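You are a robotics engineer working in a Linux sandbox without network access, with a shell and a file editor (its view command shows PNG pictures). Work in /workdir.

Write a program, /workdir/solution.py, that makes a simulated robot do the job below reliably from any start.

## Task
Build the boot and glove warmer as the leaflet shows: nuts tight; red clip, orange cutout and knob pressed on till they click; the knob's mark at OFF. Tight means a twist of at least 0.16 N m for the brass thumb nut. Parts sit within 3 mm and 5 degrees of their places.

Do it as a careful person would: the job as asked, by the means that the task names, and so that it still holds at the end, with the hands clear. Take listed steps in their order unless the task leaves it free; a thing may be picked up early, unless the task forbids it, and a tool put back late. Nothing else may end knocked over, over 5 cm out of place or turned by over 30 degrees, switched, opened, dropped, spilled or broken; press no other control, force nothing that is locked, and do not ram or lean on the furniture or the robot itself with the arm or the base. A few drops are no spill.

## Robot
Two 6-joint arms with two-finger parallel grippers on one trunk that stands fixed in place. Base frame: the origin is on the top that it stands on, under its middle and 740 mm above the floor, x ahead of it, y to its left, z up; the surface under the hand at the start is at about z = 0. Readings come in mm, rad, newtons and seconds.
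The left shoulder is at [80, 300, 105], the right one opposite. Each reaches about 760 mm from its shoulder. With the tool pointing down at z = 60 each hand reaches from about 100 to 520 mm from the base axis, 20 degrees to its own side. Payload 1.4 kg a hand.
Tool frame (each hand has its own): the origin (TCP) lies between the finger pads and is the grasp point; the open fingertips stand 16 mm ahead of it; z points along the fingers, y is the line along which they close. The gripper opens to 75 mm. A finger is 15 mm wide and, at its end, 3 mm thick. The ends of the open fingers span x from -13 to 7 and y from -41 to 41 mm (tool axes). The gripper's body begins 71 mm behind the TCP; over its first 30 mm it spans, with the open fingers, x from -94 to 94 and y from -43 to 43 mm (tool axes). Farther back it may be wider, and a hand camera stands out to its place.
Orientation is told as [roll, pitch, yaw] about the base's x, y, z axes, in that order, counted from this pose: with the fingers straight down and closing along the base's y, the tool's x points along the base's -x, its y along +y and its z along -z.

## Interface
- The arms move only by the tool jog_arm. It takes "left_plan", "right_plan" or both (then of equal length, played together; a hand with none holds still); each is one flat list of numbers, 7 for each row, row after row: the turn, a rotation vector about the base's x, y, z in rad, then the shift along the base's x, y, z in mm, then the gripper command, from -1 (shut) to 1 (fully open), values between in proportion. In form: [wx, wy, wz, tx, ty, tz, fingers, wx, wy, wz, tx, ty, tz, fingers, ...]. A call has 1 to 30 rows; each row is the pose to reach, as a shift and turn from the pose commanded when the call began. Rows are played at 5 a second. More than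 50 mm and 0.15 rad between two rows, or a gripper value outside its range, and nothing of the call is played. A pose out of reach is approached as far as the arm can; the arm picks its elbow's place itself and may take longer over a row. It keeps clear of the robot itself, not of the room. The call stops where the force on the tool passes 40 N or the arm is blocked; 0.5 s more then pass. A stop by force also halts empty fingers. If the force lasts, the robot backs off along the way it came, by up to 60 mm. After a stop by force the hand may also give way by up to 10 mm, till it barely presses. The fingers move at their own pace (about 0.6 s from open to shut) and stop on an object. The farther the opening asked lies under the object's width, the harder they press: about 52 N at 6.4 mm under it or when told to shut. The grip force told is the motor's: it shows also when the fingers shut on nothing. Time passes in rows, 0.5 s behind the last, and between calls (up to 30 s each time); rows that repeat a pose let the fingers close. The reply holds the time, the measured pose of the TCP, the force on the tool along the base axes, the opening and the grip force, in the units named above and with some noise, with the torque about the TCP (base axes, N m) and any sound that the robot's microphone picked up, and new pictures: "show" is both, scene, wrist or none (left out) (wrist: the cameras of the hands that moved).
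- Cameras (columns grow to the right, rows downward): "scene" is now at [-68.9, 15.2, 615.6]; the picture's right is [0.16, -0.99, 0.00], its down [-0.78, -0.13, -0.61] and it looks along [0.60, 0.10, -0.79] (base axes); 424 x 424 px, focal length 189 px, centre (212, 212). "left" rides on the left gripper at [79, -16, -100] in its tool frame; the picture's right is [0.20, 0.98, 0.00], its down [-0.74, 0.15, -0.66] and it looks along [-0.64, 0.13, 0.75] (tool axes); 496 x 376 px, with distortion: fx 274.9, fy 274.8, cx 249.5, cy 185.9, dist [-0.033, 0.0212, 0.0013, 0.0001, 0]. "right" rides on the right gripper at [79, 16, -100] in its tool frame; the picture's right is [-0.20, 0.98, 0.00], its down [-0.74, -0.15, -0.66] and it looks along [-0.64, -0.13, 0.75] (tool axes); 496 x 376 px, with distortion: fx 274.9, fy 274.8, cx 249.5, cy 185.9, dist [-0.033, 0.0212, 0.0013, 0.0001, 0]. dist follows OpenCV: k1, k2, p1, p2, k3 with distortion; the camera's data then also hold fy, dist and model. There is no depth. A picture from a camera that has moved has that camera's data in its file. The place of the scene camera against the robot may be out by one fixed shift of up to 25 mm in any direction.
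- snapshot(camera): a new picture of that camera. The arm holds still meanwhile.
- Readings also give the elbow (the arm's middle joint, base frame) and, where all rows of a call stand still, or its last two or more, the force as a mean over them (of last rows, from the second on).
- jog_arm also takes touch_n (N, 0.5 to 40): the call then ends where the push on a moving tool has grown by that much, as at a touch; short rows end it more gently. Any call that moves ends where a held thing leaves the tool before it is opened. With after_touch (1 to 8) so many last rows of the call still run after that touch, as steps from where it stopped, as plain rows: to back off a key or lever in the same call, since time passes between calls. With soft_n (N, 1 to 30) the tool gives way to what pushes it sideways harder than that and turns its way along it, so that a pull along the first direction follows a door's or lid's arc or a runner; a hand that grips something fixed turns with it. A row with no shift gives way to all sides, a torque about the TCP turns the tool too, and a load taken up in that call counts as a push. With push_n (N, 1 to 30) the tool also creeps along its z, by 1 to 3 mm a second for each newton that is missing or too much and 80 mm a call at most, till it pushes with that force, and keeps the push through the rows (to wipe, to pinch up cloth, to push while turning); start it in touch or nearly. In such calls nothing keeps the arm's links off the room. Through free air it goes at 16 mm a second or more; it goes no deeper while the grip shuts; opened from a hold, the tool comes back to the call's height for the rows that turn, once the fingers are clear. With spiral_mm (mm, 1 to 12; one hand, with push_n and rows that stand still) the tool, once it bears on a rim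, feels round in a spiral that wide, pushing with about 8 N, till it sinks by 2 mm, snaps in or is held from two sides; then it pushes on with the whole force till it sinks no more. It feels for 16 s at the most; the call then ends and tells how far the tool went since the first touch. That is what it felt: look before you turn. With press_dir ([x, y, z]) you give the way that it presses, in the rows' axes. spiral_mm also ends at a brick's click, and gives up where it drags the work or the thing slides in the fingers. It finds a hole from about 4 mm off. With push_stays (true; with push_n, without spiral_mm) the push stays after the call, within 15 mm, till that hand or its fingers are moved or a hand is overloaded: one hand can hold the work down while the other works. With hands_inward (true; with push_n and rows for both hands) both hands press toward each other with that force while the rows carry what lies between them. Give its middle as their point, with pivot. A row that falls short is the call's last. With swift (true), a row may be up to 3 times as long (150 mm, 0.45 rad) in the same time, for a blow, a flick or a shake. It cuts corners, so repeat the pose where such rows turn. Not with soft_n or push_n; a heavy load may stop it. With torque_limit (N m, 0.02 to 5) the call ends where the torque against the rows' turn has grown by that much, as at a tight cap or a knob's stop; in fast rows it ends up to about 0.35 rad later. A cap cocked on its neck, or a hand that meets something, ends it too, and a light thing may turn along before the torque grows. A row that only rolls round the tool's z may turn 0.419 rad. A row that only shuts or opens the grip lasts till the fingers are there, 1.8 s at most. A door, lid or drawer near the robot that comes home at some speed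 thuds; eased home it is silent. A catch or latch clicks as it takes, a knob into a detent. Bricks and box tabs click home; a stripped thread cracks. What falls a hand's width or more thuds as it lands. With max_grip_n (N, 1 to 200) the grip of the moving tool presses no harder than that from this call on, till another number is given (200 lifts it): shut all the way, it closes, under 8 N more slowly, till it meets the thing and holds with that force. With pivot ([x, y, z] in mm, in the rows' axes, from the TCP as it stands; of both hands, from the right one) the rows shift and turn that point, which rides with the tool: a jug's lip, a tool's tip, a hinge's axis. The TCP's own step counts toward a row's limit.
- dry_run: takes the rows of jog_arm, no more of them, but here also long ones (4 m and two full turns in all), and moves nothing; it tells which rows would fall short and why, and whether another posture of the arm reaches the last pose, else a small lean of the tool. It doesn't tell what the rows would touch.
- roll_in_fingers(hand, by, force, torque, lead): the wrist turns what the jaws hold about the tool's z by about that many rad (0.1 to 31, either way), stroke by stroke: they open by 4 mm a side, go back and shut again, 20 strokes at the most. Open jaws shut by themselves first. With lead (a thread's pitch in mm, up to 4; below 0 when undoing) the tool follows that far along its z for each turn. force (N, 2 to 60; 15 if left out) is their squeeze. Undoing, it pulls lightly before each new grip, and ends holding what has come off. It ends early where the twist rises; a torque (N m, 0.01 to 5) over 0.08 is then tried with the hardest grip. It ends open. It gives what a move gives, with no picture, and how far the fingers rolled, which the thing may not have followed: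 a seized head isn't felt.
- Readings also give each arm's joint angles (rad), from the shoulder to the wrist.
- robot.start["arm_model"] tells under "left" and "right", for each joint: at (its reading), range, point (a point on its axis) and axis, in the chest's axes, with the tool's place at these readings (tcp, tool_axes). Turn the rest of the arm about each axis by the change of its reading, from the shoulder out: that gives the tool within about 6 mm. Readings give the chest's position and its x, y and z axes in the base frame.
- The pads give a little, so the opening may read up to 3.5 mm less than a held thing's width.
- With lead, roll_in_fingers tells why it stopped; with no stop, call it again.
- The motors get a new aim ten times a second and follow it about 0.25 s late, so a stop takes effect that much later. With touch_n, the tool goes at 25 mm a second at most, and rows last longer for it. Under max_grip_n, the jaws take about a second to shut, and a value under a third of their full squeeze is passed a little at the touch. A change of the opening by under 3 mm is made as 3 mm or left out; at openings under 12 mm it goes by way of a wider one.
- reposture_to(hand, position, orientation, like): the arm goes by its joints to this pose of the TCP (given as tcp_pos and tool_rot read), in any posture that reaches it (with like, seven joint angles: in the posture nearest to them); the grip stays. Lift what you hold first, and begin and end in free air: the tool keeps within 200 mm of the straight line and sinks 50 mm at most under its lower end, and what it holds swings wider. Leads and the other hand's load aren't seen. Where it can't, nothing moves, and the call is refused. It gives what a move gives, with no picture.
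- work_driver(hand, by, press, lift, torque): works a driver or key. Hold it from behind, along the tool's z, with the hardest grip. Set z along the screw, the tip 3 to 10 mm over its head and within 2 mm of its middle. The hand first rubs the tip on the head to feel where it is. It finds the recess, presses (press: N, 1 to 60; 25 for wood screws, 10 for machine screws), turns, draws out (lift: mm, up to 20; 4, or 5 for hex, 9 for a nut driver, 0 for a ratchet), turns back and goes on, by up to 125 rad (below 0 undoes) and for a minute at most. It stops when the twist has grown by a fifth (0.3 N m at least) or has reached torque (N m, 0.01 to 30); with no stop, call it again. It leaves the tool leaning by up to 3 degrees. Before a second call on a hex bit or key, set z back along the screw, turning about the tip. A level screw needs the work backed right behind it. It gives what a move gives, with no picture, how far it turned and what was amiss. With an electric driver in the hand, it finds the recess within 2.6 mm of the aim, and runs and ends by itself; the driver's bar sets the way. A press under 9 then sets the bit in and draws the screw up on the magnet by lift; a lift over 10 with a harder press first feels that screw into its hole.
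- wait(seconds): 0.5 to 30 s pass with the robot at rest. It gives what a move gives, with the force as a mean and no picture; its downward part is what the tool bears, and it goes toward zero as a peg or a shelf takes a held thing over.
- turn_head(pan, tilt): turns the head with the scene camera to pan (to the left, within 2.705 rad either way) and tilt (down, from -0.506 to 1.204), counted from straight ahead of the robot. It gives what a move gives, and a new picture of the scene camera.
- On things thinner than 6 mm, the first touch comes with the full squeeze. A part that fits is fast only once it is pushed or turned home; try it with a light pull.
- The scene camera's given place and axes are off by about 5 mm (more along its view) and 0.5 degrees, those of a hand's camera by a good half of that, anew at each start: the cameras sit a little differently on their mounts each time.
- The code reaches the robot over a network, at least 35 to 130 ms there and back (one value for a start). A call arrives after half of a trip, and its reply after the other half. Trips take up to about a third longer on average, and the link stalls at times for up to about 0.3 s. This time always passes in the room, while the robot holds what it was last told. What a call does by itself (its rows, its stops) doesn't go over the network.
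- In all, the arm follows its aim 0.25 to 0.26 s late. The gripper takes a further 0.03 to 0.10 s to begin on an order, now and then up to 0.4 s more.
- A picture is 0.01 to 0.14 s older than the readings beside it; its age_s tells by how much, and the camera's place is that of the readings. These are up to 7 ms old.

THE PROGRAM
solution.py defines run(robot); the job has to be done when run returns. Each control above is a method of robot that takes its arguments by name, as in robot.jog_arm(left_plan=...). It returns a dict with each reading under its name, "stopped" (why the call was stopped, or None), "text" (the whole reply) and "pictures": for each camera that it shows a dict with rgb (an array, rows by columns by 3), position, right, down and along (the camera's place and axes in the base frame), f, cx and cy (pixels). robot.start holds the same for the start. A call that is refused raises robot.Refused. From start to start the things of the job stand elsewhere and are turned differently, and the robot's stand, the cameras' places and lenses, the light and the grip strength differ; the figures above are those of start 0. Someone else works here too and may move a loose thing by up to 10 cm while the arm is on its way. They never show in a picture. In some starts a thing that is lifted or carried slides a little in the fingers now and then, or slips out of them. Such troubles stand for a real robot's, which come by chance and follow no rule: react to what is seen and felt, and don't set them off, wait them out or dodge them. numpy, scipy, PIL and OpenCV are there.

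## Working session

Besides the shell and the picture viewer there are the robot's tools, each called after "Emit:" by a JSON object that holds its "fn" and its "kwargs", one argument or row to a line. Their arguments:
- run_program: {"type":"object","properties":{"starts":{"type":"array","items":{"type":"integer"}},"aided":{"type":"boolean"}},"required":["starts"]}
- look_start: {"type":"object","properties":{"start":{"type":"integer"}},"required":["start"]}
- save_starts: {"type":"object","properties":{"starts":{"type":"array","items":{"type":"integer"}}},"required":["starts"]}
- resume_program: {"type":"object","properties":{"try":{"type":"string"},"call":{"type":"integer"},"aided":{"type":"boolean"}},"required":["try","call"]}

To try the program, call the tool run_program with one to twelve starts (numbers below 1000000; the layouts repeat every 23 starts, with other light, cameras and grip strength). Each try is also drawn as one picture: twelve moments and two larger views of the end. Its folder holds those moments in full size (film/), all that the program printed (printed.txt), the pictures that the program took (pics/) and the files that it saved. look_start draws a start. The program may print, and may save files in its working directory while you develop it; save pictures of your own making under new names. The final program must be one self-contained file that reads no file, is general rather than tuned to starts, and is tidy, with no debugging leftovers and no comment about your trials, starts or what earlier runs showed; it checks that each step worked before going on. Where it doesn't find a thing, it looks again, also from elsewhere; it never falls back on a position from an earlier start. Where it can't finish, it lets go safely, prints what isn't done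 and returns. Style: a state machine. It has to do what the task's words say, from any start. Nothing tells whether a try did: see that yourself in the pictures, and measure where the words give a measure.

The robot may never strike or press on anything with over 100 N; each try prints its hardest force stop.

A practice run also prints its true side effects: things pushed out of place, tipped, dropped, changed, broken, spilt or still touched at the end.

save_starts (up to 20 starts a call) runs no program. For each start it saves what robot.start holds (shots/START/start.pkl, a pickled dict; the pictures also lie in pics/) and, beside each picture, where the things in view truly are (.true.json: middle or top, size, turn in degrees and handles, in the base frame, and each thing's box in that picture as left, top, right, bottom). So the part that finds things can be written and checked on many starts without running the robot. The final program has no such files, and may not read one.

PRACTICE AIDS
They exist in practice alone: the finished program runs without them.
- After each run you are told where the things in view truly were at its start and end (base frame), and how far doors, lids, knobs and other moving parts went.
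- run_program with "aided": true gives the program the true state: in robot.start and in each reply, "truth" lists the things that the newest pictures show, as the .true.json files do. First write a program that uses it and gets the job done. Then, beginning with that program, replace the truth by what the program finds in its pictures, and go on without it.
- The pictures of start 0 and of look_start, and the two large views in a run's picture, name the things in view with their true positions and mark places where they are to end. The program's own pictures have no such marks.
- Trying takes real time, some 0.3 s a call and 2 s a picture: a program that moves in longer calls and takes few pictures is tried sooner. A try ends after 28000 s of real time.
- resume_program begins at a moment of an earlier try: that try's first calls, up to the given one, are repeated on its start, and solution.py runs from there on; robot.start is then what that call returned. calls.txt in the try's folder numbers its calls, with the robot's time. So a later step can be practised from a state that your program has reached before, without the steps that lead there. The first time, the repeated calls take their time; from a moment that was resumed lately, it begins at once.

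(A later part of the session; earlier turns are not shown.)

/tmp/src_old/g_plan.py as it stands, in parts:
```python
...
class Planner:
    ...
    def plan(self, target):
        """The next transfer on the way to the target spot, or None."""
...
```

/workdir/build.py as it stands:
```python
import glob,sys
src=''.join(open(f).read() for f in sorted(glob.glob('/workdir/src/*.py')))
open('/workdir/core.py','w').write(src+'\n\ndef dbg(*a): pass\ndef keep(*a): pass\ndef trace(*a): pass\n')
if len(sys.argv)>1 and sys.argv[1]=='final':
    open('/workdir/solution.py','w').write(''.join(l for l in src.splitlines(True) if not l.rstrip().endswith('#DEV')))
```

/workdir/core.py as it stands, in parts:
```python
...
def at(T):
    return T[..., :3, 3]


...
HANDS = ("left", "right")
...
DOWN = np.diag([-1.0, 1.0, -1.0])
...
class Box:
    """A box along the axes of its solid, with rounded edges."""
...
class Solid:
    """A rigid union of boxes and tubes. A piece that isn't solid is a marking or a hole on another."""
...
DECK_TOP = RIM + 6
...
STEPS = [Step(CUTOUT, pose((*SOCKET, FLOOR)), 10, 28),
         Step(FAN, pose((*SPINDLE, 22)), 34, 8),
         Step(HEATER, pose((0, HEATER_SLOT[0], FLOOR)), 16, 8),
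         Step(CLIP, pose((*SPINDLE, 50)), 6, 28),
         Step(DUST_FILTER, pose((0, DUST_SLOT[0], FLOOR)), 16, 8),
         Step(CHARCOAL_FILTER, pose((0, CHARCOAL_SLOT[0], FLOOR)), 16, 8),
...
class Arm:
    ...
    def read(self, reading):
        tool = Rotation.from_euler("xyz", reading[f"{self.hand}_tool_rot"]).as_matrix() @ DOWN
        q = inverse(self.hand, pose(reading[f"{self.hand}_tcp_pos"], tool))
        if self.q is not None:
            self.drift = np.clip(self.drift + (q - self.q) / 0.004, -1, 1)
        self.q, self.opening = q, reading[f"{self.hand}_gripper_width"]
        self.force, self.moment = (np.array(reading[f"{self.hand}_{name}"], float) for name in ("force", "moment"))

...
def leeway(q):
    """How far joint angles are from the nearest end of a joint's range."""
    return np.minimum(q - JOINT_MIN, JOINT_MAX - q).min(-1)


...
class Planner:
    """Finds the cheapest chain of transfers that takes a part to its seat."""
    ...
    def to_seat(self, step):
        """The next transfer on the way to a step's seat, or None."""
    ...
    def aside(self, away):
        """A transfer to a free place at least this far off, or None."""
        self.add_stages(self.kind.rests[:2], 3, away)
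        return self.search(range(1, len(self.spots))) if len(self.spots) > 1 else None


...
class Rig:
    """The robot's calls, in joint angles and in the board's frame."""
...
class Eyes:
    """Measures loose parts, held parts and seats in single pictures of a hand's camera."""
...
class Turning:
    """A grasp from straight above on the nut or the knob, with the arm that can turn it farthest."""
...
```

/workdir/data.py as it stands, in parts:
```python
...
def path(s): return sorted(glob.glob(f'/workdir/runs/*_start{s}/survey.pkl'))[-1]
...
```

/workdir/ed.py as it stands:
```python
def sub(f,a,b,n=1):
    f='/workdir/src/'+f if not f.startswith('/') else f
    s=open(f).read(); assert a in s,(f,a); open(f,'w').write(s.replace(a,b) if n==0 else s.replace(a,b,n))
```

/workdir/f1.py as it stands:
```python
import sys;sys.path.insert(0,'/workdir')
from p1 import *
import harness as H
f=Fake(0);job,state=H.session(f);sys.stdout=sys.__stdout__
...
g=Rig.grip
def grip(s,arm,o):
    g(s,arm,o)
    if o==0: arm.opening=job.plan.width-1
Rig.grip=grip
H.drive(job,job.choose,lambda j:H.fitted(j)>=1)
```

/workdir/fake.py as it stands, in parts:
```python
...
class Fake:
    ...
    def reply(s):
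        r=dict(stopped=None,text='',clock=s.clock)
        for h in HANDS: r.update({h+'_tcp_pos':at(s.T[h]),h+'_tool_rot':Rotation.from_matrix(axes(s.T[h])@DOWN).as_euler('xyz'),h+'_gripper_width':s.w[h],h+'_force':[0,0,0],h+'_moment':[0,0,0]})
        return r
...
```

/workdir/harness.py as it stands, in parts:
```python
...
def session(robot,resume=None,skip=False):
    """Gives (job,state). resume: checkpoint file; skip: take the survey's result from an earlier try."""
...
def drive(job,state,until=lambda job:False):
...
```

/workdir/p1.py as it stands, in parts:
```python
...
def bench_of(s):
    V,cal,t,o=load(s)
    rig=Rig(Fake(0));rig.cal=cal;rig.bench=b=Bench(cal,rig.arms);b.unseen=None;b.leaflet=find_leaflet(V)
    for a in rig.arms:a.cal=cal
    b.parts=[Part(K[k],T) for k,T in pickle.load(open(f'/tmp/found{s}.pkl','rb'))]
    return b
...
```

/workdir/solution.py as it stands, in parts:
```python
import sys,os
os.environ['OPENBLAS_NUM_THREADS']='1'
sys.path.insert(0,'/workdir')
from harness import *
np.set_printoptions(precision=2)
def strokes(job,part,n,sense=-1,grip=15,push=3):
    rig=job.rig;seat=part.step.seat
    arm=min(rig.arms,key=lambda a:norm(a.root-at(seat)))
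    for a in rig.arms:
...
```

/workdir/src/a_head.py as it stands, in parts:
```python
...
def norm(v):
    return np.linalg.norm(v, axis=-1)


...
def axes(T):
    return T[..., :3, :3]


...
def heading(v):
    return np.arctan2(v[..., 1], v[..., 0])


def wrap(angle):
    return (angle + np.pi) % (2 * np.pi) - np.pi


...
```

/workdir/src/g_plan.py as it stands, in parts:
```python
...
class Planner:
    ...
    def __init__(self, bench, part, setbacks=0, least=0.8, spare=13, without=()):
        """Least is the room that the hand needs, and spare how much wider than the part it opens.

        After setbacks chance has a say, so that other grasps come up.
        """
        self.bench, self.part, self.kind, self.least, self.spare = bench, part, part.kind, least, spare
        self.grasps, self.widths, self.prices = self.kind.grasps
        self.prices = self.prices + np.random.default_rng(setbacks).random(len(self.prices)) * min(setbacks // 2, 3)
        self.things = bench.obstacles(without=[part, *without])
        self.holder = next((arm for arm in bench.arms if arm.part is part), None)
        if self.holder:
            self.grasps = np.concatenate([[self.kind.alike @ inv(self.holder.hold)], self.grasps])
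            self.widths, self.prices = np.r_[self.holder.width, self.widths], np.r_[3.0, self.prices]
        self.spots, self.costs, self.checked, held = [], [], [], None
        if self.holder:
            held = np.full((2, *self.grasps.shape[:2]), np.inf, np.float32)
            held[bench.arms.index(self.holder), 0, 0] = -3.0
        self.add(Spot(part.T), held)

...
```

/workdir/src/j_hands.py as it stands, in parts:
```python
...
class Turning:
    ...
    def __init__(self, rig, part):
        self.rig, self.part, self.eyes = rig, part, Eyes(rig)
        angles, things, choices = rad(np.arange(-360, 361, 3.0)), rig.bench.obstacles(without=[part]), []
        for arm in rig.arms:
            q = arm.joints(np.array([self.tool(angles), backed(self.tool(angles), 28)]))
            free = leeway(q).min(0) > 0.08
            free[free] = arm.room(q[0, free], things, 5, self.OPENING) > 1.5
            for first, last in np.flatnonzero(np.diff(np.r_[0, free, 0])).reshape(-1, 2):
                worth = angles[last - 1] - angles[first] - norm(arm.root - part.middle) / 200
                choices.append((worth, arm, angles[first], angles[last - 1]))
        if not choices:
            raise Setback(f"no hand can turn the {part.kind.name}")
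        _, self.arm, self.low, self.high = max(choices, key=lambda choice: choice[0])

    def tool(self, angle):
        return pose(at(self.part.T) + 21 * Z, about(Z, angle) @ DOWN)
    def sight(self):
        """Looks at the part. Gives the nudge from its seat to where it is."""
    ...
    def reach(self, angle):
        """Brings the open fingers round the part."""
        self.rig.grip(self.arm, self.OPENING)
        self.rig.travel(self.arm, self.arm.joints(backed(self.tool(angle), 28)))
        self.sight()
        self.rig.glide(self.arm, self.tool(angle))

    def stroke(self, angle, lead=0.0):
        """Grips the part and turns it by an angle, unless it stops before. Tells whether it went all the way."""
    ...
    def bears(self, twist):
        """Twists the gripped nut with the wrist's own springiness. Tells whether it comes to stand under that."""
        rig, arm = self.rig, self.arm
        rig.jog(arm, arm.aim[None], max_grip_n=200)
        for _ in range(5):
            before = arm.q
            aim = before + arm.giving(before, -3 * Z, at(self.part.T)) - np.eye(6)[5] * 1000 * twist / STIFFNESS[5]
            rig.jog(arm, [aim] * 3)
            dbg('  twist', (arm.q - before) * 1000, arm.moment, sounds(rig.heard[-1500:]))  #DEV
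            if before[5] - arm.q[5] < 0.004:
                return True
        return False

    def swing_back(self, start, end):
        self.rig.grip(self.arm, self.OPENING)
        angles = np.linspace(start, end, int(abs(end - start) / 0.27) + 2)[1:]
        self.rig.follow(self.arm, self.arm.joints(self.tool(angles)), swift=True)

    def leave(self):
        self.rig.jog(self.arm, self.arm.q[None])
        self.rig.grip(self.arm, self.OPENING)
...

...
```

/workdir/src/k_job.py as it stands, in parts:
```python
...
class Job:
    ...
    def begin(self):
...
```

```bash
        self.rig.glide(self.arm, backed(self.arm.tool, 30))

    def tighten(self):
        """Runs the nut down its stud, stroke by stroke, and twists it tight."""
        self.reach(self.high)
        for _ in range(int(60 / (self.high - self.low + 0.1)) + 1):
            before = self.arm.q[5]
            ran = self.stroke(self.low - self.high, self.LEAD)
            if not ran and at(self.part.T)[2] < DECK_TOP + 2.5 and self.bears(0.45):
                self.leave()
                self.sight()
                return
            self.swing_back(self.high + self.arm.q[5] - before, self.high)
            self.sight()
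        raise Setback("the nut doesn't come tight")

    def zero(self):
        """Turns the knob till its mark is at OFF."""
        middle = (self.low + self.high) / 2
        for _ in range(3):
            self.reach(middle)
            self.stroke(-self.sight()[2])
            self.leave()
            if abs(self.sight()[2]) < rad(3):
                return
        raise Setback("the knob's mark doesn't come to OFF")
''')
sub('h_rig.py','''    def take(self, reply):''','''    @property
    def clicked(self):
        return "snap" in self.heard or "click" in self.heard

    def take(self, reply):''')

open('src/k_job.py','w').write('''

# ---------------------------------------------------------------- looking over the table

CELLS = np.array(list(itertools.product(range(-280, 301, 40), range(-560, 561, 40), [15.0])))
CASE_MARKS = np.array(list(itertools.product((-110, -40, 70), (-110, -40, 40, 110), [40.0])))


class Scout:
    """Takes views of the table with the hands' cameras and finds the loose parts in them."""

    def __init__(self, rig):
        self.rig, self.bench, self.views = rig, rig.bench, []

    @property
    def blockers(self):
        return [(BULK, self.bench.case), (LEAFLET, self.bench.leaflet)]

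    def peer(self, arm, points, wants, blockers=()):
        """Takes a view that shows much of what is wanted and is unlike the last ones. Tells if there was one."""
        rig, wanted = self.rig, wants > 0
        q = viewpoints(arm, rig.rng, 1500)
        worth = sight_quality(arm, q, points[wanted], blockers) @ wants[wanted]
        worth *= 1 - np.minimum(norm((q - arm.aim) * JOINT_REACH) / 3000, 0.5)
        for view in self.views[-8:]:
            if view.hand == arm.hand:
                worth *= np.clip(norm(q - view.q) / 1.2, 0.3, 1)
        best = np.argsort(-worth)[:300]
        best = best[arm.room(q[best], self.bench.obstacles(arm) + [(self.bench.unseen, HERE)], 30, WIDEST) > 22]
        if not len(best) or worth[best[0]] < 0.5:
            return False
        rig.travel(arm, q[best[0]])
        self.views.append(rig.look(arm))
        return True

    def cover(self, arm, cells, wants, count):
        """Takes views of the wanted cells on an arm's side, and lowers the wants by what they show."""
        distance = np.array([norm(cells[:, :2] - other.root[:2]) for other in (arm, *self.rig.arms)])
        own, enough = distance[0] < distance.min(0) + 120, min(3, 0.04 * wants.sum())
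        for _ in range(count):
            if (wants * own).sum() < enough or not self.peer(arm, cells, wants * own, self.blockers):
                break
            shown = sight_quality(arm, arm.q[None], cells, self.blockers)[0]
            gain = (wants * own * shown).sum()
            wants *= 0.3 ** shown
            if gain < enough:
                break

    def survey(self):
        """Learns how the arms and cameras truly stand, and finds the leaflet and the parts."""
        rig, bench = self.rig, self.bench
        wants = np.where(clearance(CELLS[:, None], np.zeros(1), self.blockers + [(TRUNK, rig.cal.base())]) > 1, 1.0, 0)
        wants *= np.where(np.abs(CELLS[:, 0] - 60) < 240, 1, 0.5)
        for arm in rig.arms:
            for _ in range(4):
                if self.peer(arm, CASE_MARKS, np.ones(len(CASE_MARKS))):
                    wants *= 0.5 ** sight_quality(arm, arm.q[None], CELLS, self.blockers)[0]
            self.cover(arm, CELLS, wants, 12)
            rig.park(arm)
        for view in self.views:
            if view.sighting.support < 0.5 or view.sighting.count < 400:
                view.camera = rig.cal.camera(view.hand, view.q, view.drift)
        bench.leaflet = find_leaflet(self.views)
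        self.identify(WITHIN_REACH, BARE)

    def search(self, centre, radius, count, afresh):
        """Looks for the missing parts round a point; if afresh, for all the loose parts there."""
        rig, bench = self.rig, self.bench
        area = np.clip([centre[:2] - radius, centre[:2] + radius], *WITHIN_REACH)
        bench.unseen = Solid(Box(*area.T, (0, max([kind.size.max() for kind in bench.missing] + [40]) + 8)))
        cells = CELLS[norm((CELLS - centre)[:, :2]) < radius]
        cells[BULK.distance(carry(inv(bench.case), cells)) < 0, 2] = DECK_TOP + 10
        wants = np.where(clearance(cells[:, None], np.zeros(1), self.blockers + [(TRUNK, rig.cal.base())]) > 1, 1.0, 0)
        for arm in sorted(rig.arms, key=lambda arm: norm(at(arm.tool) - centre)):
            rig.make_room(arm)
            rig.grip(arm, WIDEST)
            self.cover(arm, cells, wants, count)
        doubted = [part for part in bench.loose if afresh and norm((part.middle - centre)[:2]) < radius - 50]
        bench.parts = [part for part in bench.parts if part not in doubted]
        self.identify(area, bench.ground())

    def identify(self, area, ground):
        bench = self.bench
        finder = Finder(self.views, bench.standing() + [(TRUNK, self.rig.cal.base())], ground, self.rig.rng)
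        found = [Part(kind, T) for kind, T in finder.parts(bench.missing, area)]
        dbg('found', len(self.views), 'views', [(p.kind.name, p.middle.round()) for p in found if len(found) < 9])  #DEV
        bench.parts, bench.unseen, self.views = bench.parts + found, None, []


# ---------------------------------------------------------------- the job, as a state machine

class Job:
    """Each state is a method that does one thing and gives the next state."""
    MOST_SETBACKS = 12
    SEARCHES = ((130, 3, False), (260, 5, True), (1500, 12, True), (1500, 12, True))

    def __init__(self, robot):
        self.rig = Rig(robot)
        self.bench = self.hands = self.scout = self.plan = None
        self.to_do, self.setbacks, self.searches, self.last_seen = list(STEPS), 0, 0, np.zeros(3)

    def work(self):
        state = self.begin
        while state:
            state = self.advance(state)
        if self.to_do:
            print("Not done:", ", ".join(f"fitting the {step.kind.name}" for step in self.to_do))
        else:
            print("The warmer is built.")

    def advance(self, state):
        try:
            return state()
        except (Setback, self.rig.robot.Refused) as setback:
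            print(f"Setback: {setback}")
            self.setbacks += 1
            if isinstance(setback, Missing):
                self.forget(setback.part)
            if self.setbacks > self.MOST_SETBACKS + 3:
                return None
            return self.recover

    def forget(self, part):
        self.last_seen, self.searches = part.middle, 0
        self.bench.parts.remove(part)

    def step_done(self):
        print(f"Fitted the {self.to_do.pop(0).kind.name}.")
        self.setbacks = 0
        return self.choose

    def begin(self):
        """Finds the board with the head's camera and lifts the hands."""
        robot = self.rig.robot
        heads = ((0, 0.9), (0.4, 0.9), (-0.4, 0.9), (0, 1.15), (0, 0.65))
        replies = itertools.chain([robot.start], (robot.turn_head(pan=pan, tilt=tilt) for pan, tilt in heads))
        boards = (find_board(View(r["pictures"]["scene"], camera_of(r["pictures"]["scene"]))) for r in replies)
        board = next((board for board in boards if board is not None), None)
        if board is None:
            print("The board with the case is nowhere to be seen.")
            return None
        self.rig.anchor(board)
        self.bench, self.hands, self.scout = self.rig.bench, Hands(self.rig), Scout(self.rig)
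        for arm in self.rig.arms:
            self.rig.rise(arm)
        return self.survey

    def survey(self):
        for arm in self.rig.arms:
            self.rig.park(arm)
        self.scout.survey()
        self.searches = 2
        return self.choose

    def search(self):
        """Looks for what is missing, each time in a wider circle."""
        self.searches += 1
        self.scout.search(self.last_seen, *self.SEARCHES[self.searches - 1])
        return self.choose

    def choose(self):
        """Decides what to do next."""
        bench = self.bench
        if not self.to_do or self.setbacks > self.MOST_SETBACKS:
            return self.finish
        step, held = self.to_do[0], next((arm.part for arm in bench.arms if arm.part), None)
        if any(part.step is step for part in bench.fitted):
            return self.turn
        parts = [part for part in bench.loose if part.kind is step.kind]
        if not held and bench.missing and self.searches < len(self.SEARCHES) - bool(parts):
            return self.search
        self.plan = self.plan_held(held, step) if held else self.plan_loose(parts, step)
        dbg(self.plan)  #DEV
        if self.plan:
            return self.deliver if held else self.fetch
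        if held or not parts:
            return self.finish
        raise Missing(parts[0])

    def plan_held(self, part, step):
        """The part in the hand goes on to its seat, unless that has failed again or it was only in the way."""
        for least in (0.8, -2):
            plan = None
            if part.kind is step.kind and self.setbacks % 3 != 2:
                plan = Planner(self.bench, part, 0, least).to_seat(step)
            plan = plan or Planner(self.bench, part, 0, least).aside(0 if part.kind is step.kind else 120)
            if plan:
                return plan
        return None

    def plan_loose(self, parts, step):
        """The cheapest transfer for a step; else one that clears the way for it; else a tight one."""
        def cheapest(*options):
            plans = [Planner(bench, part, self.setbacks, *options).to_seat(step) for part in parts]
            return min(filter(None, plans), key=lambda plan: plan.cost, default=None)

        def clearing():
            places = np.array([at(bench.seat(step)), *[part.middle for part in parts]])
            near = sorted(bench.loose, key=lambda other: other.kind.solid.distance(carry(inv(other.T), places)).min())
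            for other in [other for other in near if other not in parts][:3]:
                plan = Planner(bench, other, self.setbacks).aside(120)
                if plan and cheapest(0.8, 13, [other]):
                    return plan
            return None

        bench = self.bench
        return cheapest(0.8, 13) or cheapest(-0.5, 8) or clearing() or cheapest(-4, 8)

    def fetch(self):
        """Picks the planned part up, if it is where the plan has it."""
        plan = self.plan
        self.rig.make_room(plan.arm)
        self.hands.approach(plan)
        if unlike(plan.source.T, plan.part.T, plan.part.kind) > 5 + 2 * self.setbacks:
            raise Setback(f"the {plan.part.kind.name} has moved")
        self.hands.pick(plan)
        return self.deliver if unlike(inv(plan.grasp), plan.arm.hold, plan.part.kind) < 4 else self.choose

    def deliver(self):
        """Takes the held part to its seat, or sets it down to be taken anew."""
        plan = self.plan
        self.hands.bring(plan)
        if not plan.target.step:
            self.hands.set_down(plan)
            return self.choose
        self.hands.fit(plan)
        return self.turn if plan.part.kind is NUT else self.step_done()

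    def turn(self):
        """Tightens the nut, or sets the knob's mark to OFF."""
        part = next(part for part in self.bench.fitted if part.step is self.to_do[0])
        turning = Turning(self.rig, part)
        self.rig.make_room(turning.arm)
        if part.kind is NUT:
            turning.tighten()
        else:
            turning.zero()
        return self.step_done()

    def recover(self):
        """Gets the hands clear after a setback. Where setbacks heap up, what is known of the part is doubted."""
        for arm in self.rig.arms:
            lost = self.hands.withdraw(arm)
            if lost:
                self.forget(lost)
        if not self.bench.parts:
            return self.survey
        if self.setbacks % 3 == 0 and self.plan and self.plan.part in self.bench.loose:
            self.forget(self.plan.part)
            self.searches = 1
        return self.choose

    def finish(self):
        """Sets down what a hand still holds and parks the arms."""
        for arm in self.rig.arms:
            plan = arm.part and Planner(self.bench, arm.part, 0, -2).aside(0)
            if plan:
                self.hands.bring(plan)
                self.hands.set_down(plan)
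            self.rig.grip(arm, max(arm.asked, 40))
            self.rig.park(arm)
        return None


def run(robot):
    Job(robot).work()
''')
sub('h_rig.py','''    def grip(self''','''    def rise(self, arm):
        """Lifts a hand from its start, high above all that may stand on the table."""
        start = forward(arm.hand, arm.aim)
        outward = unit((at(start) - base_of(arm.hand)) * [1, 1, 0])
        first = np.r_[np.cross(outward, Z) * rad(20), 85 * Z - 10 * outward]
        second = np.r_[np.cross(outward, Z) * rad(30), (235 - at(start)[2]) * Z - 70 * outward]
        path = nudged(start, np.vstack([np.linspace(0 * first, first, 12), np.linspace(first, second, 12)]))
        self.resync(arm)
        self.jog(arm, self.paced(arm, inverse(arm.hand, path), 30))

    def park(self, arm):
        rest = np.array([0.6 * SIDE[arm.hand], -0.6, 1.6, 1.4, 0, 0])
        if np.abs(arm.aim - rest).max() > 0.05:
            self.travel(arm, rest)

    def make_room(self, arm):
        """Parks the other arm."""
        self.park(self.arms[1 - self.arms.index(arm)])

    def grip(self''')
sub('k_job.py','''            rig.make_room(arm)
            rig.grip(arm, WIDEST)
            self.cover(arm, cells, wants, count)''','''            self.cover(arm, cells, wants, count)''')
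sub('k_job.py','''        rig.travel(arm, q[best[0]])
''','''        rig.make_room(arm)
        rig.travel(arm, q[best[0]])
        rig.grip(arm, WIDEST)
''')
sub('k_job.py','''self.bench.obstacles(arm) + [(self.bench.unseen, HERE)], 30''','''self.bench.obstacles() + [(self.bench.unseen, HERE)], 30''')
sub('e_detect.py','''        moves = np.array(list(itertools.product([0], [0], rad([-8, -4, 0, 4, 8]), *[np.arange(-9, 10, 1.0)] * 2, [0])))
        poses = nudged(shifted(T, kind.middle_of(T) - at(T)), moves) @ pose(-kind.middle)
''','''        poses = nudged(T @ pose(kind.middle), planar_moves(9, 1, [-8, -4, 0, 4, 8])) @ pose(-kind.middle)
''')
pm='''def planar_moves(reach, step, yaws):
    spread = np.arange(-reach, reach + 1, step)
    return np.array(list(itertools.product([0], [0], rad(yaws), spread, spread, [0])))


'''
sub('j_hands.py',pm,'')
sub('a_head.py','def aligning',pm.replace('yaws):\n','yaws):\n    """A grid of nudges in the level plane."""\n')+'def aligning')

h='/workdir/harness.py'
sub(h,"if rig.bench.surveyed: dbg","d['case']=rig.bench.case\n    if rig.bench.parts: dbg")
sub(h,"job.bench.parts,job.bench.leaflet,job.bench.surveyed=old.bench.parts,old.bench.leaflet,True","job.bench.parts,job.bench.leaflet,job.bench.unseen=old.bench.parts,old.bench.leaflet,None;job.searches=2\n        for a in job.rig.arms: job.rig.park(a)")
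sub(h,"if name=='identify':","if name=='survey' and state.__name__=='choose':")
sub(h,"in('choose','deliver')","in('choose','deliver','turn')")
sub(h,"def fitted(job): return sum(p.step is not None for p in job.bench.parts)","def fitted(job): return len(STEPS)-len(job.to_do)")
sub('/workdir/p1.py',"b.surveyed=True","b.unseen=None")
sub('/workdir/p1.py',".plan(Spot(step.seat,step))",".to_seat(step)")
sub('/workdir/f1.py',"job.bench.surveyed=True","job.bench.unseen=None")
sub('/workdir/vw.py',"[(CASE,HERE),(BOARD,HERE)]","[(CASE,v.d.get('case',HERE)),(BOARD,HERE)]")
sub('/workdir/fake.py',"h+'_force':[0,0,0]","h+'_force':[0,0,0],h+'_moment':[0,0,0]")
E
python3 build.py; rm ck/*.pkl; mkdir -p /tmp/x_start0; cd /tmp/x_start0 && timeout 500 python3 /workdir/f1.py 5 2>&1 | cut -c1-200 | head -50
```

```text
    4 == choose call 4
    4 orange cutout left c4.4 w16 t15>15 [  31. -251.    6.]>[54.  5. 12.] hold[ 5. -0. 38.]
   10   [view 8]
   10   near ['-0/0.00/-0.09', '-0/0.00/-0.09', '-0/0.00/-0.09', '0/0.00/0.15', '0/0.00/0.06', '0/0.00/0.06'] [ 0.  0. -0.  0.  0.  0.]
Setback: the orange cutout isn't where it was
   10 == choose call 8
   14   [view 11]
   17   [view 13]
   18   [view 15]
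   27   [view 18]
   29   [view 20]
   29 found 5 views []
   29 == choose call 20
   31   [view 22]
   40   [view 25]
   42   [view 27]
   49   [view 30]
   53   [view 32]
   59   [view 35]
   61   [view 37]
   68   [view 40]
   70   [view 42]
   70 found 9 views []
   70 == choose call 42
   77   [view 45]
   80   [view 47]
   82   [view 49]
   85   [view 51]
   93   [view 54]
   96   [view 56]
   98   [view 58]
  106   [view 61]
  113   [view 64]
  124   [view 68]
  130   [view 71]
  135   [view 73]
  144   [view 76]
  151   [view 79]
  153   [view 81]
  161   [view 84]
  170   [view 87]
  178   [view 90]
  184   [view 93]
  189   [view 95]
  189 found 20 views []
  189 == choose call 95
  189 found 0 views []
  189 == choose call 95
  189 None
  193 end; cpu 53 real 52
```

```bash
cd /workdir && python3 - <<'E'
from ed import sub
sub('k_job.py','''        bench.unseen = Solid(Box(*area.T, (0, max([kind.size.max() for kind in bench.missing] + [40]) + 8)))
''','''        bench.unseen = Solid(Box(*area.T, (0, np.clip(max(kind.size.max() for kind in bench.missing) + 8, 50, 160))))
''')
open('f1.py','w').write('''import sys;sys.path.insert(0,'/workdir')
from p1 import *
import harness as H
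f=Fake(0);job,state=H.session(f);sys.stdout=sys.__stdout__
job.begin();b=bench_of(int(sys.argv[1]));job.rig.cal.values=b.cal.values;job.bench.parts=b.parts;job.bench.unseen=None
g=Rig.grip
def grip(s,arm,o,f=200):
    g(s,arm,o,f)
    if o==0: s.robot._r.w[arm.hand]=arm.opening=job.plan.width-1
Rig.grip=grip
j=Fake.jog_arm
def jog(s,**k):
    w=dict(s.w);r=j(s,**k)
    for h in HANDS:
        if s.w[h]==0: s.w[h]=w[h]
    r=s.reply()
    if 'torque_limit' in k and np.random.rand()<.3: r['stopped']='torque'
    return r
Fake.jog_arm=jog
Eyes.locate=lambda *a:None;Rig.clicked=True
sg=Eyes.seating
Eyes.seating=lambda *a:(sg(*a)[0]*0,.7)
Turning.bears=lambda s,t,b=Turning.bears:b(s,t) or True
job.to_do=[STEPS[int(k)] for k in sys.argv[2:]]
H.drive(job,job.choose)
''')
E
python3 build.py; cd /tmp/x_start0 && timeout 500 python3 /workdir/f1.py 5 0 6 7 8 10 14 2>&1 | cut -c1-200 | grep -v 'view \|lower\|push\|hold \|case \|trim' | head -70
```

```text
/workdir/core.py:1631: UserWarning: Graph has negative weights: dijkstra will give inaccurate results if the graph contains negative cycles. Consider johnson or bellman_ford.
  total, after, _ = dijkstra(np.where(np.isfinite(lengths), lengths, 0), indices=goals, min_only=True,
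terminate called after throwing an instance of 'std::bad_alloc'
  what():  std::bad_alloc
```

```bash
cd /workdir && python3 - <<'E'
from ed import sub
sub('g_plan.py','np.r_[3.0, self.prices]','np.r_[1.0, self.prices]')
sub('g_plan.py','0, 0] = -3.0','0, 0] = 0')
E
python3 build.py; cd /tmp/x_start0 && timeout 500 python3 -u /workdir/f1.py 5 0 6 7 8 10 14 2>&1 | cut -c1-200 | grep -v 'view \|lower\|push\| hold \|case \|trim' | head -70
```

```text
    4 == choose call 4
    4 orange cutout left c4.4 w16 t15>15 [  31. -251.    6.]>[54.  5. 12.] hold[ 5. -0. 38.]
   14   closed 15 16 [ 0.4  0.3  0.  -0.5  0.6 -5.4]
   16 == choose call 14
   16 orange cutout left c4.5 w16 t14>15 [  31. -250.   37.]>[54.  5. 12.] hold[ 3. -0. 33.]
   16 == deliver call 14
   24   hover [-0. -0. -0.  0. -0. 14.] [0. 0. 0.]
   27   seek [ 0.4  1.6  0.  -6.2  1.6  2.1] [0. 0. 0.]
   32   eased [ 0.   0.   0.  -0.1  0.1 -0.1] [0. 0. 0.]
   35   seating 0.0 47 [ 0.   0.   0.   0.   0.  -0.1]
Fitted the orange cutout.
   35 == choose call 27
   35 deck left c3.1 w14 t8>8 [-106.  297.    6.]>[ 0.  0. 66.] hold[ 1. -0. 27.]
   44   closed 13 14 [-0.3  0.4 -0.3 -1.3 -1.  -3.8]
   46 == choose call 36
   46 deck left c3.8 w14 t8>7 [-106.  299.   41.]>[ 0.  0. 66.] hold[-1. -0. 23.]
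   46 == deliver call 36
   57   hover [-0. -0. -0.  0. -0. 26.] [0. 0. 0.]
   60   seek [ 0.1  1.1 -0.  -2.7  0.2 15.6] [0. 0. 0.]
   67   eased [-0.   0.   0.  -0.1 -0.  -0. ] [0. 0. 0.]
   70   seating 0.0 358 [ 0.  0.  0.  0.  0. -0.]
Fitted the deck.
   70 == choose call 51
   70 knob left c5.3 w28 t15>15 [ -52. -359.    6.]>[-110.    0.   36.] hold[ 1.  0. 21.]
   79   closed 27 28 [ 0.5  0.2 -0.3  0.1  0.9 -5.7]
   80 == choose call 60
   80 None
   86 end; cpu 41 real 40
```

```bash
cd /workdir && python3 - <<'E'
from ed import sub
s=open('src/k_job.py').read()
a=s.index('        for least in (0.8, -2):');b=s.index('    def plan_loose')
s=s[:a]+'''        wanted = part.kind is step.kind
        for least in (0.8, -2) if wanted and self.setbacks % 3 != 2 else ():
            plan = Planner(self.bench, part, 0, least).to_seat(step)
            if plan:
                return plan
        return self.plan_rest(part, 0 if wanted else 120)

    def plan_rest(self, part, away):
        return Planner(self.bench, part).aside(away) or Planner(self.bench, part, 0, -15).aside(0)

'''+s[b:]
s=s.replace('plan = arm.part and Planner(self.bench, arm.part, 0, -2).aside(0)','plan = arm.part and self.plan_rest(arm.part, 0)')
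open('src/k_job.py','w').write(s)
sub('/workdir/f1.py','g=Rig.grip','core.FRICTION=core.FRICTION*0;g=Rig.grip')
E
python3 build.py; cd /tmp/x_start0 && timeout 500 python3 -u /workdir/f1.py 5 6 7 8 10 14 2>&1 | cut -c1-200 | grep -v 'view \|lower\|push\|  hold \|case \|trim\|hover\|seek\|eased' | head -70
```

```text
    4 == choose call 4
    4 deck left c3.1 w14 t8>8 [-106.  297.    6.]>[ 0.  0. 66.] hold[ 1. -0. 27.]
   12   closed 13 14 [-0.  -0.  -0.1  0.6 -0.6  0.1]
   14 == deliver call 12
   39   seating 0.0 358 [ 0.  0.  0.  0.  0. -0.]
Fitted the deck.
   39 == choose call 27
   39 knob left c5.3 w28 t15>15 [ -52. -359.    6.]>[-110.    0.   36.] hold[ 1.  0. 21.]
   46   closed 27 28 [-0.  0. -0. -0. -0. -0.]
   48 == deliver call 35
   69   seating 0.0 88 [ 0.  0.  0.  0.  0. -0.]
Fitted the knob.
   69 == choose call 48
   69 thumb nut left c4.4 w30 t20>8 [  27. -319.    8.]>[  0. 108.  72.] hold[-0. -0. 23.]
   75   closed 29 30 [-0.   0.   0.1  0.9  0.7  0.2]
   77 == deliver call 55
   99   seating 0.0 86 [ 0.  0.  0.  0.  0. -0.]
   99 == turn call 69
  104   seating 0.0 85 [0. 0. 0. 0. 0. 0.]
Traceback (most recent call last):
  File "/workdir/harness.py", line 68, in drive
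    if hasattr(job,'advance'): state=job.advance(state)
                                     ~~~~~~~~~~~^^^^^^^
  File "/workdir/core.py", line 2391, in advance
    return state()
  File "/workdir/core.py", line 2514, in turn
    turning.tighten()
    ~~~~~~~~~~~~~~~^^
  File "/workdir/core.py", line 2265, in tighten
    self.swing_back(self.high + self.arm.q[5] - before, self.high)
    ~~~~~~~~~~~~~~~^^^^^^^^^^^^^^^^^^^^^^^^^^^^^^^^^^^^^^^^^^^^^^^
  File "/workdir/core.py", line 2248, in swing_back
    self.rig.follow(self.arm, self.arm.joints(self.tool(angles)), swift=True)
    ~~~~~~~~~~~~~~~^^^^^^^^^^^^^^^^^^^^^^^^^^^^^^^^^^^^^^^^^^^^^^^^^^^^^^^^^^
  File "/workdir/core.py", line 1843, in follow
    self.jog(arm, rows + FRICTION * np.tanh((rows - before) / 0.004) + arm.bias + extra, **options)
    ~~~~~~~~^^^^^^^^^^^^^^^^^^^^^^^^^^^^^^^^^^^^^^^^^^^^^^^^^^^^^^^^^^^^^^^^^^^^^^^^^^^^^^^^^^^^^^^
  File "/workdir/core.py", line 1757, in jog
    reply = self.take(self.robot.jog_arm(**{f"{arm.hand}_plan": plan.ravel().tolist()}, **options))
                      ~~~~~~~~~~~~~~~~~~^^^^^^^^^^^^^^^^^^^^^^^^^^^^^^^^^^^^^^^^^^^^^^^^^^^^^^^^^^
  File "/workdir/harness.py", line 16, in f
    r=getattr(s._r,n)(**k);s.note(r);s.n+=1;s.clock=r.get('clock',s.clock);s.last=r;return r
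  File "/workdir/f1.py", line 13, in jog
    w=dict(s.w);r=j(s,**k)
                  ~^^^^^^^
  File "/workdir/fake.py", line 16, in jog_arm
    assert norm(g[:,:3]).max()<.15 and norm(g[:,3:]).max()<50,g
           ^^^^^^^^^^^^^^^^^^^^^^^^^^^^^^^^^^^^^^^^^^^^^^^^^^
AssertionError: [[ 0.  -0.   0.3  2.4  2.6  3.9]
 [ 0.  -0.   0.3  1.8 -0.5  3.4]
 [ 0.  -0.   0.3 -0.1  0.1  0.4]
 [ 0.   0.   0.3 -0.1  0.   0.3]
 [ 0.   0.   0.3 -0.2 -0.1  0.3]
 [ 0.   0.   0.3 -0.2 -0.1  0.2]
 [ 0.   0.   0.3 -0.2 -0.2  0.1]
 [ 0.   0.   0.3 -0.2 -0.3  0.1]
 [ 0.   0.   0.3 -0.2 -0.3 -0. ]
 [ 0.   0.   0.3 -0.1 -0.4 -0.1]]
  116 end; cpu 32 real 30
```

```bash
cd /workdir && python3 - <<'E'
from ed import sub
f='j_hands.py'
sub(f,'''            before = self.arm.q[5]
            ran = self.stroke(self.low - self.high, self.LEAD)
            if not ran and at(self.part.T)[2] < DECK_TOP + 2.5 and self.bears(0.45):
                self.leave()
                self.sight()
                return
            self.swing_back(self.high + self.arm.q[5] - before, self.high)
''','''            ran = self.stroke(self.low + 0.05 - self.high, self.LEAD)
            if at(self.part.T)[2] < DECK_TOP + (0.3 if ran else 2.5) and self.bears(0.45):
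                self.leave()
                self.sight()
                return
            self.swing_back()
''')
sub(f,'''    def swing_back(self, start, end):
        self.rig.grip(self.arm, self.OPENING)
        angles = np.linspace(start, end, int(abs(end - start) / 0.27) + 2)[1:]
''','''    def swing_back(self):
        self.rig.grip(self.arm, self.OPENING)
        angle = self.middle + wrap(heading(axes(self.arm.tool) @ DOWN @ X) - self.middle)
        angles = np.linspace(angle, self.high, int(abs(self.high - angle) / 0.27) + 2)[1:]
''')
sub(f,'''key=lambda choice: choice[0])
''','''key=lambda choice: choice[0])
        self.middle = (self.low + self.high) / 2
''')
sub(f,'''        middle = (self.low + self.high) / 2
        for _ in range(3):
            self.reach(middle)''','''        for _ in range(3):
            self.reach(self.middle)''')
sub(f,'''            rig.jog(arm, [aim] * 3)
''','''            if leeway(aim) < 0:
                break
            rig.jog(arm, [aim] * 3)
''')
sub('/workdir/fake.py','assert norm(g[:,:3]).max()<.15 and',"assert k.get('swift') or norm(g[:,:3]).max()<.15 and")
open('solution.py','w').write('''import sys,os
os.environ['OPENBLAS_NUM_THREADS']='1'
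sys.path.insert(0,'/workdir')
from harness import *
def run(robot):
    job,state=session(robot,skip=True)
    drive(job,state)
''')
E
cp solution.py wrap.py; python3 build.py; cd /tmp/x_start0 && timeout 500 python3 -u /workdir/f1.py 5 6 8 10 14 2>&1 | cut -c1-200 | grep -v 'view \|lower\|push\|  hold \|case \|trim\|hover\|seek\|eased' | tail -22
```

```text
   94   seating 0.0 86 [0. 0. 0. 0. 0. 0.]
Fitted the thumb nut.
   94 == choose call 65
   94 short pipe left c3.2 w26 t8>8 [ 52. 176.   6.]>[-42.  52.  72.] hold[ 6. -0. 57.]
  102   closed 25 26 [ 0.   0.   0.1 -0.3  1.   0.1]
  104 == deliver call 72
  106   under 0.0 498 [0. 0. 0. 0. 0. 0.]
  111   under 0.0 476 [0. 0. 0. 0. 0. 0.]
  124   under 0.0 484 [0. 0. 0. 0. 0. 0.]
  124   seating 0.0 94 [ 0.  0.  0.  0.  0. -0.]
Fitted the short pipe.
  124 == choose call 86
  124 yellow nozzle left c3.6 w34 t15>15 [ -63. -290.    6.]>[-42.  52. 142.] hold[ 5. -0. 28.]
  130   closed 33 34 [-0.   0.   0.1  0.7  0.5  0.1]
  132 == deliver call 93
  136   under 0.0 79 [0. 0. 0. 0. 0. 0.]
  141   under 0.0 49 [0. 0. 0. 0. 0. 0.]
  154   under 0.0 28 [0. 0. 0. 0. 0. 0.]
  154   seating 0.0 65 [ 0.  0.  0.  0.  0. -0.]
Fitted the yellow nozzle.
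  154 == choose call 107
  157 end; cpu 45 real 44
```

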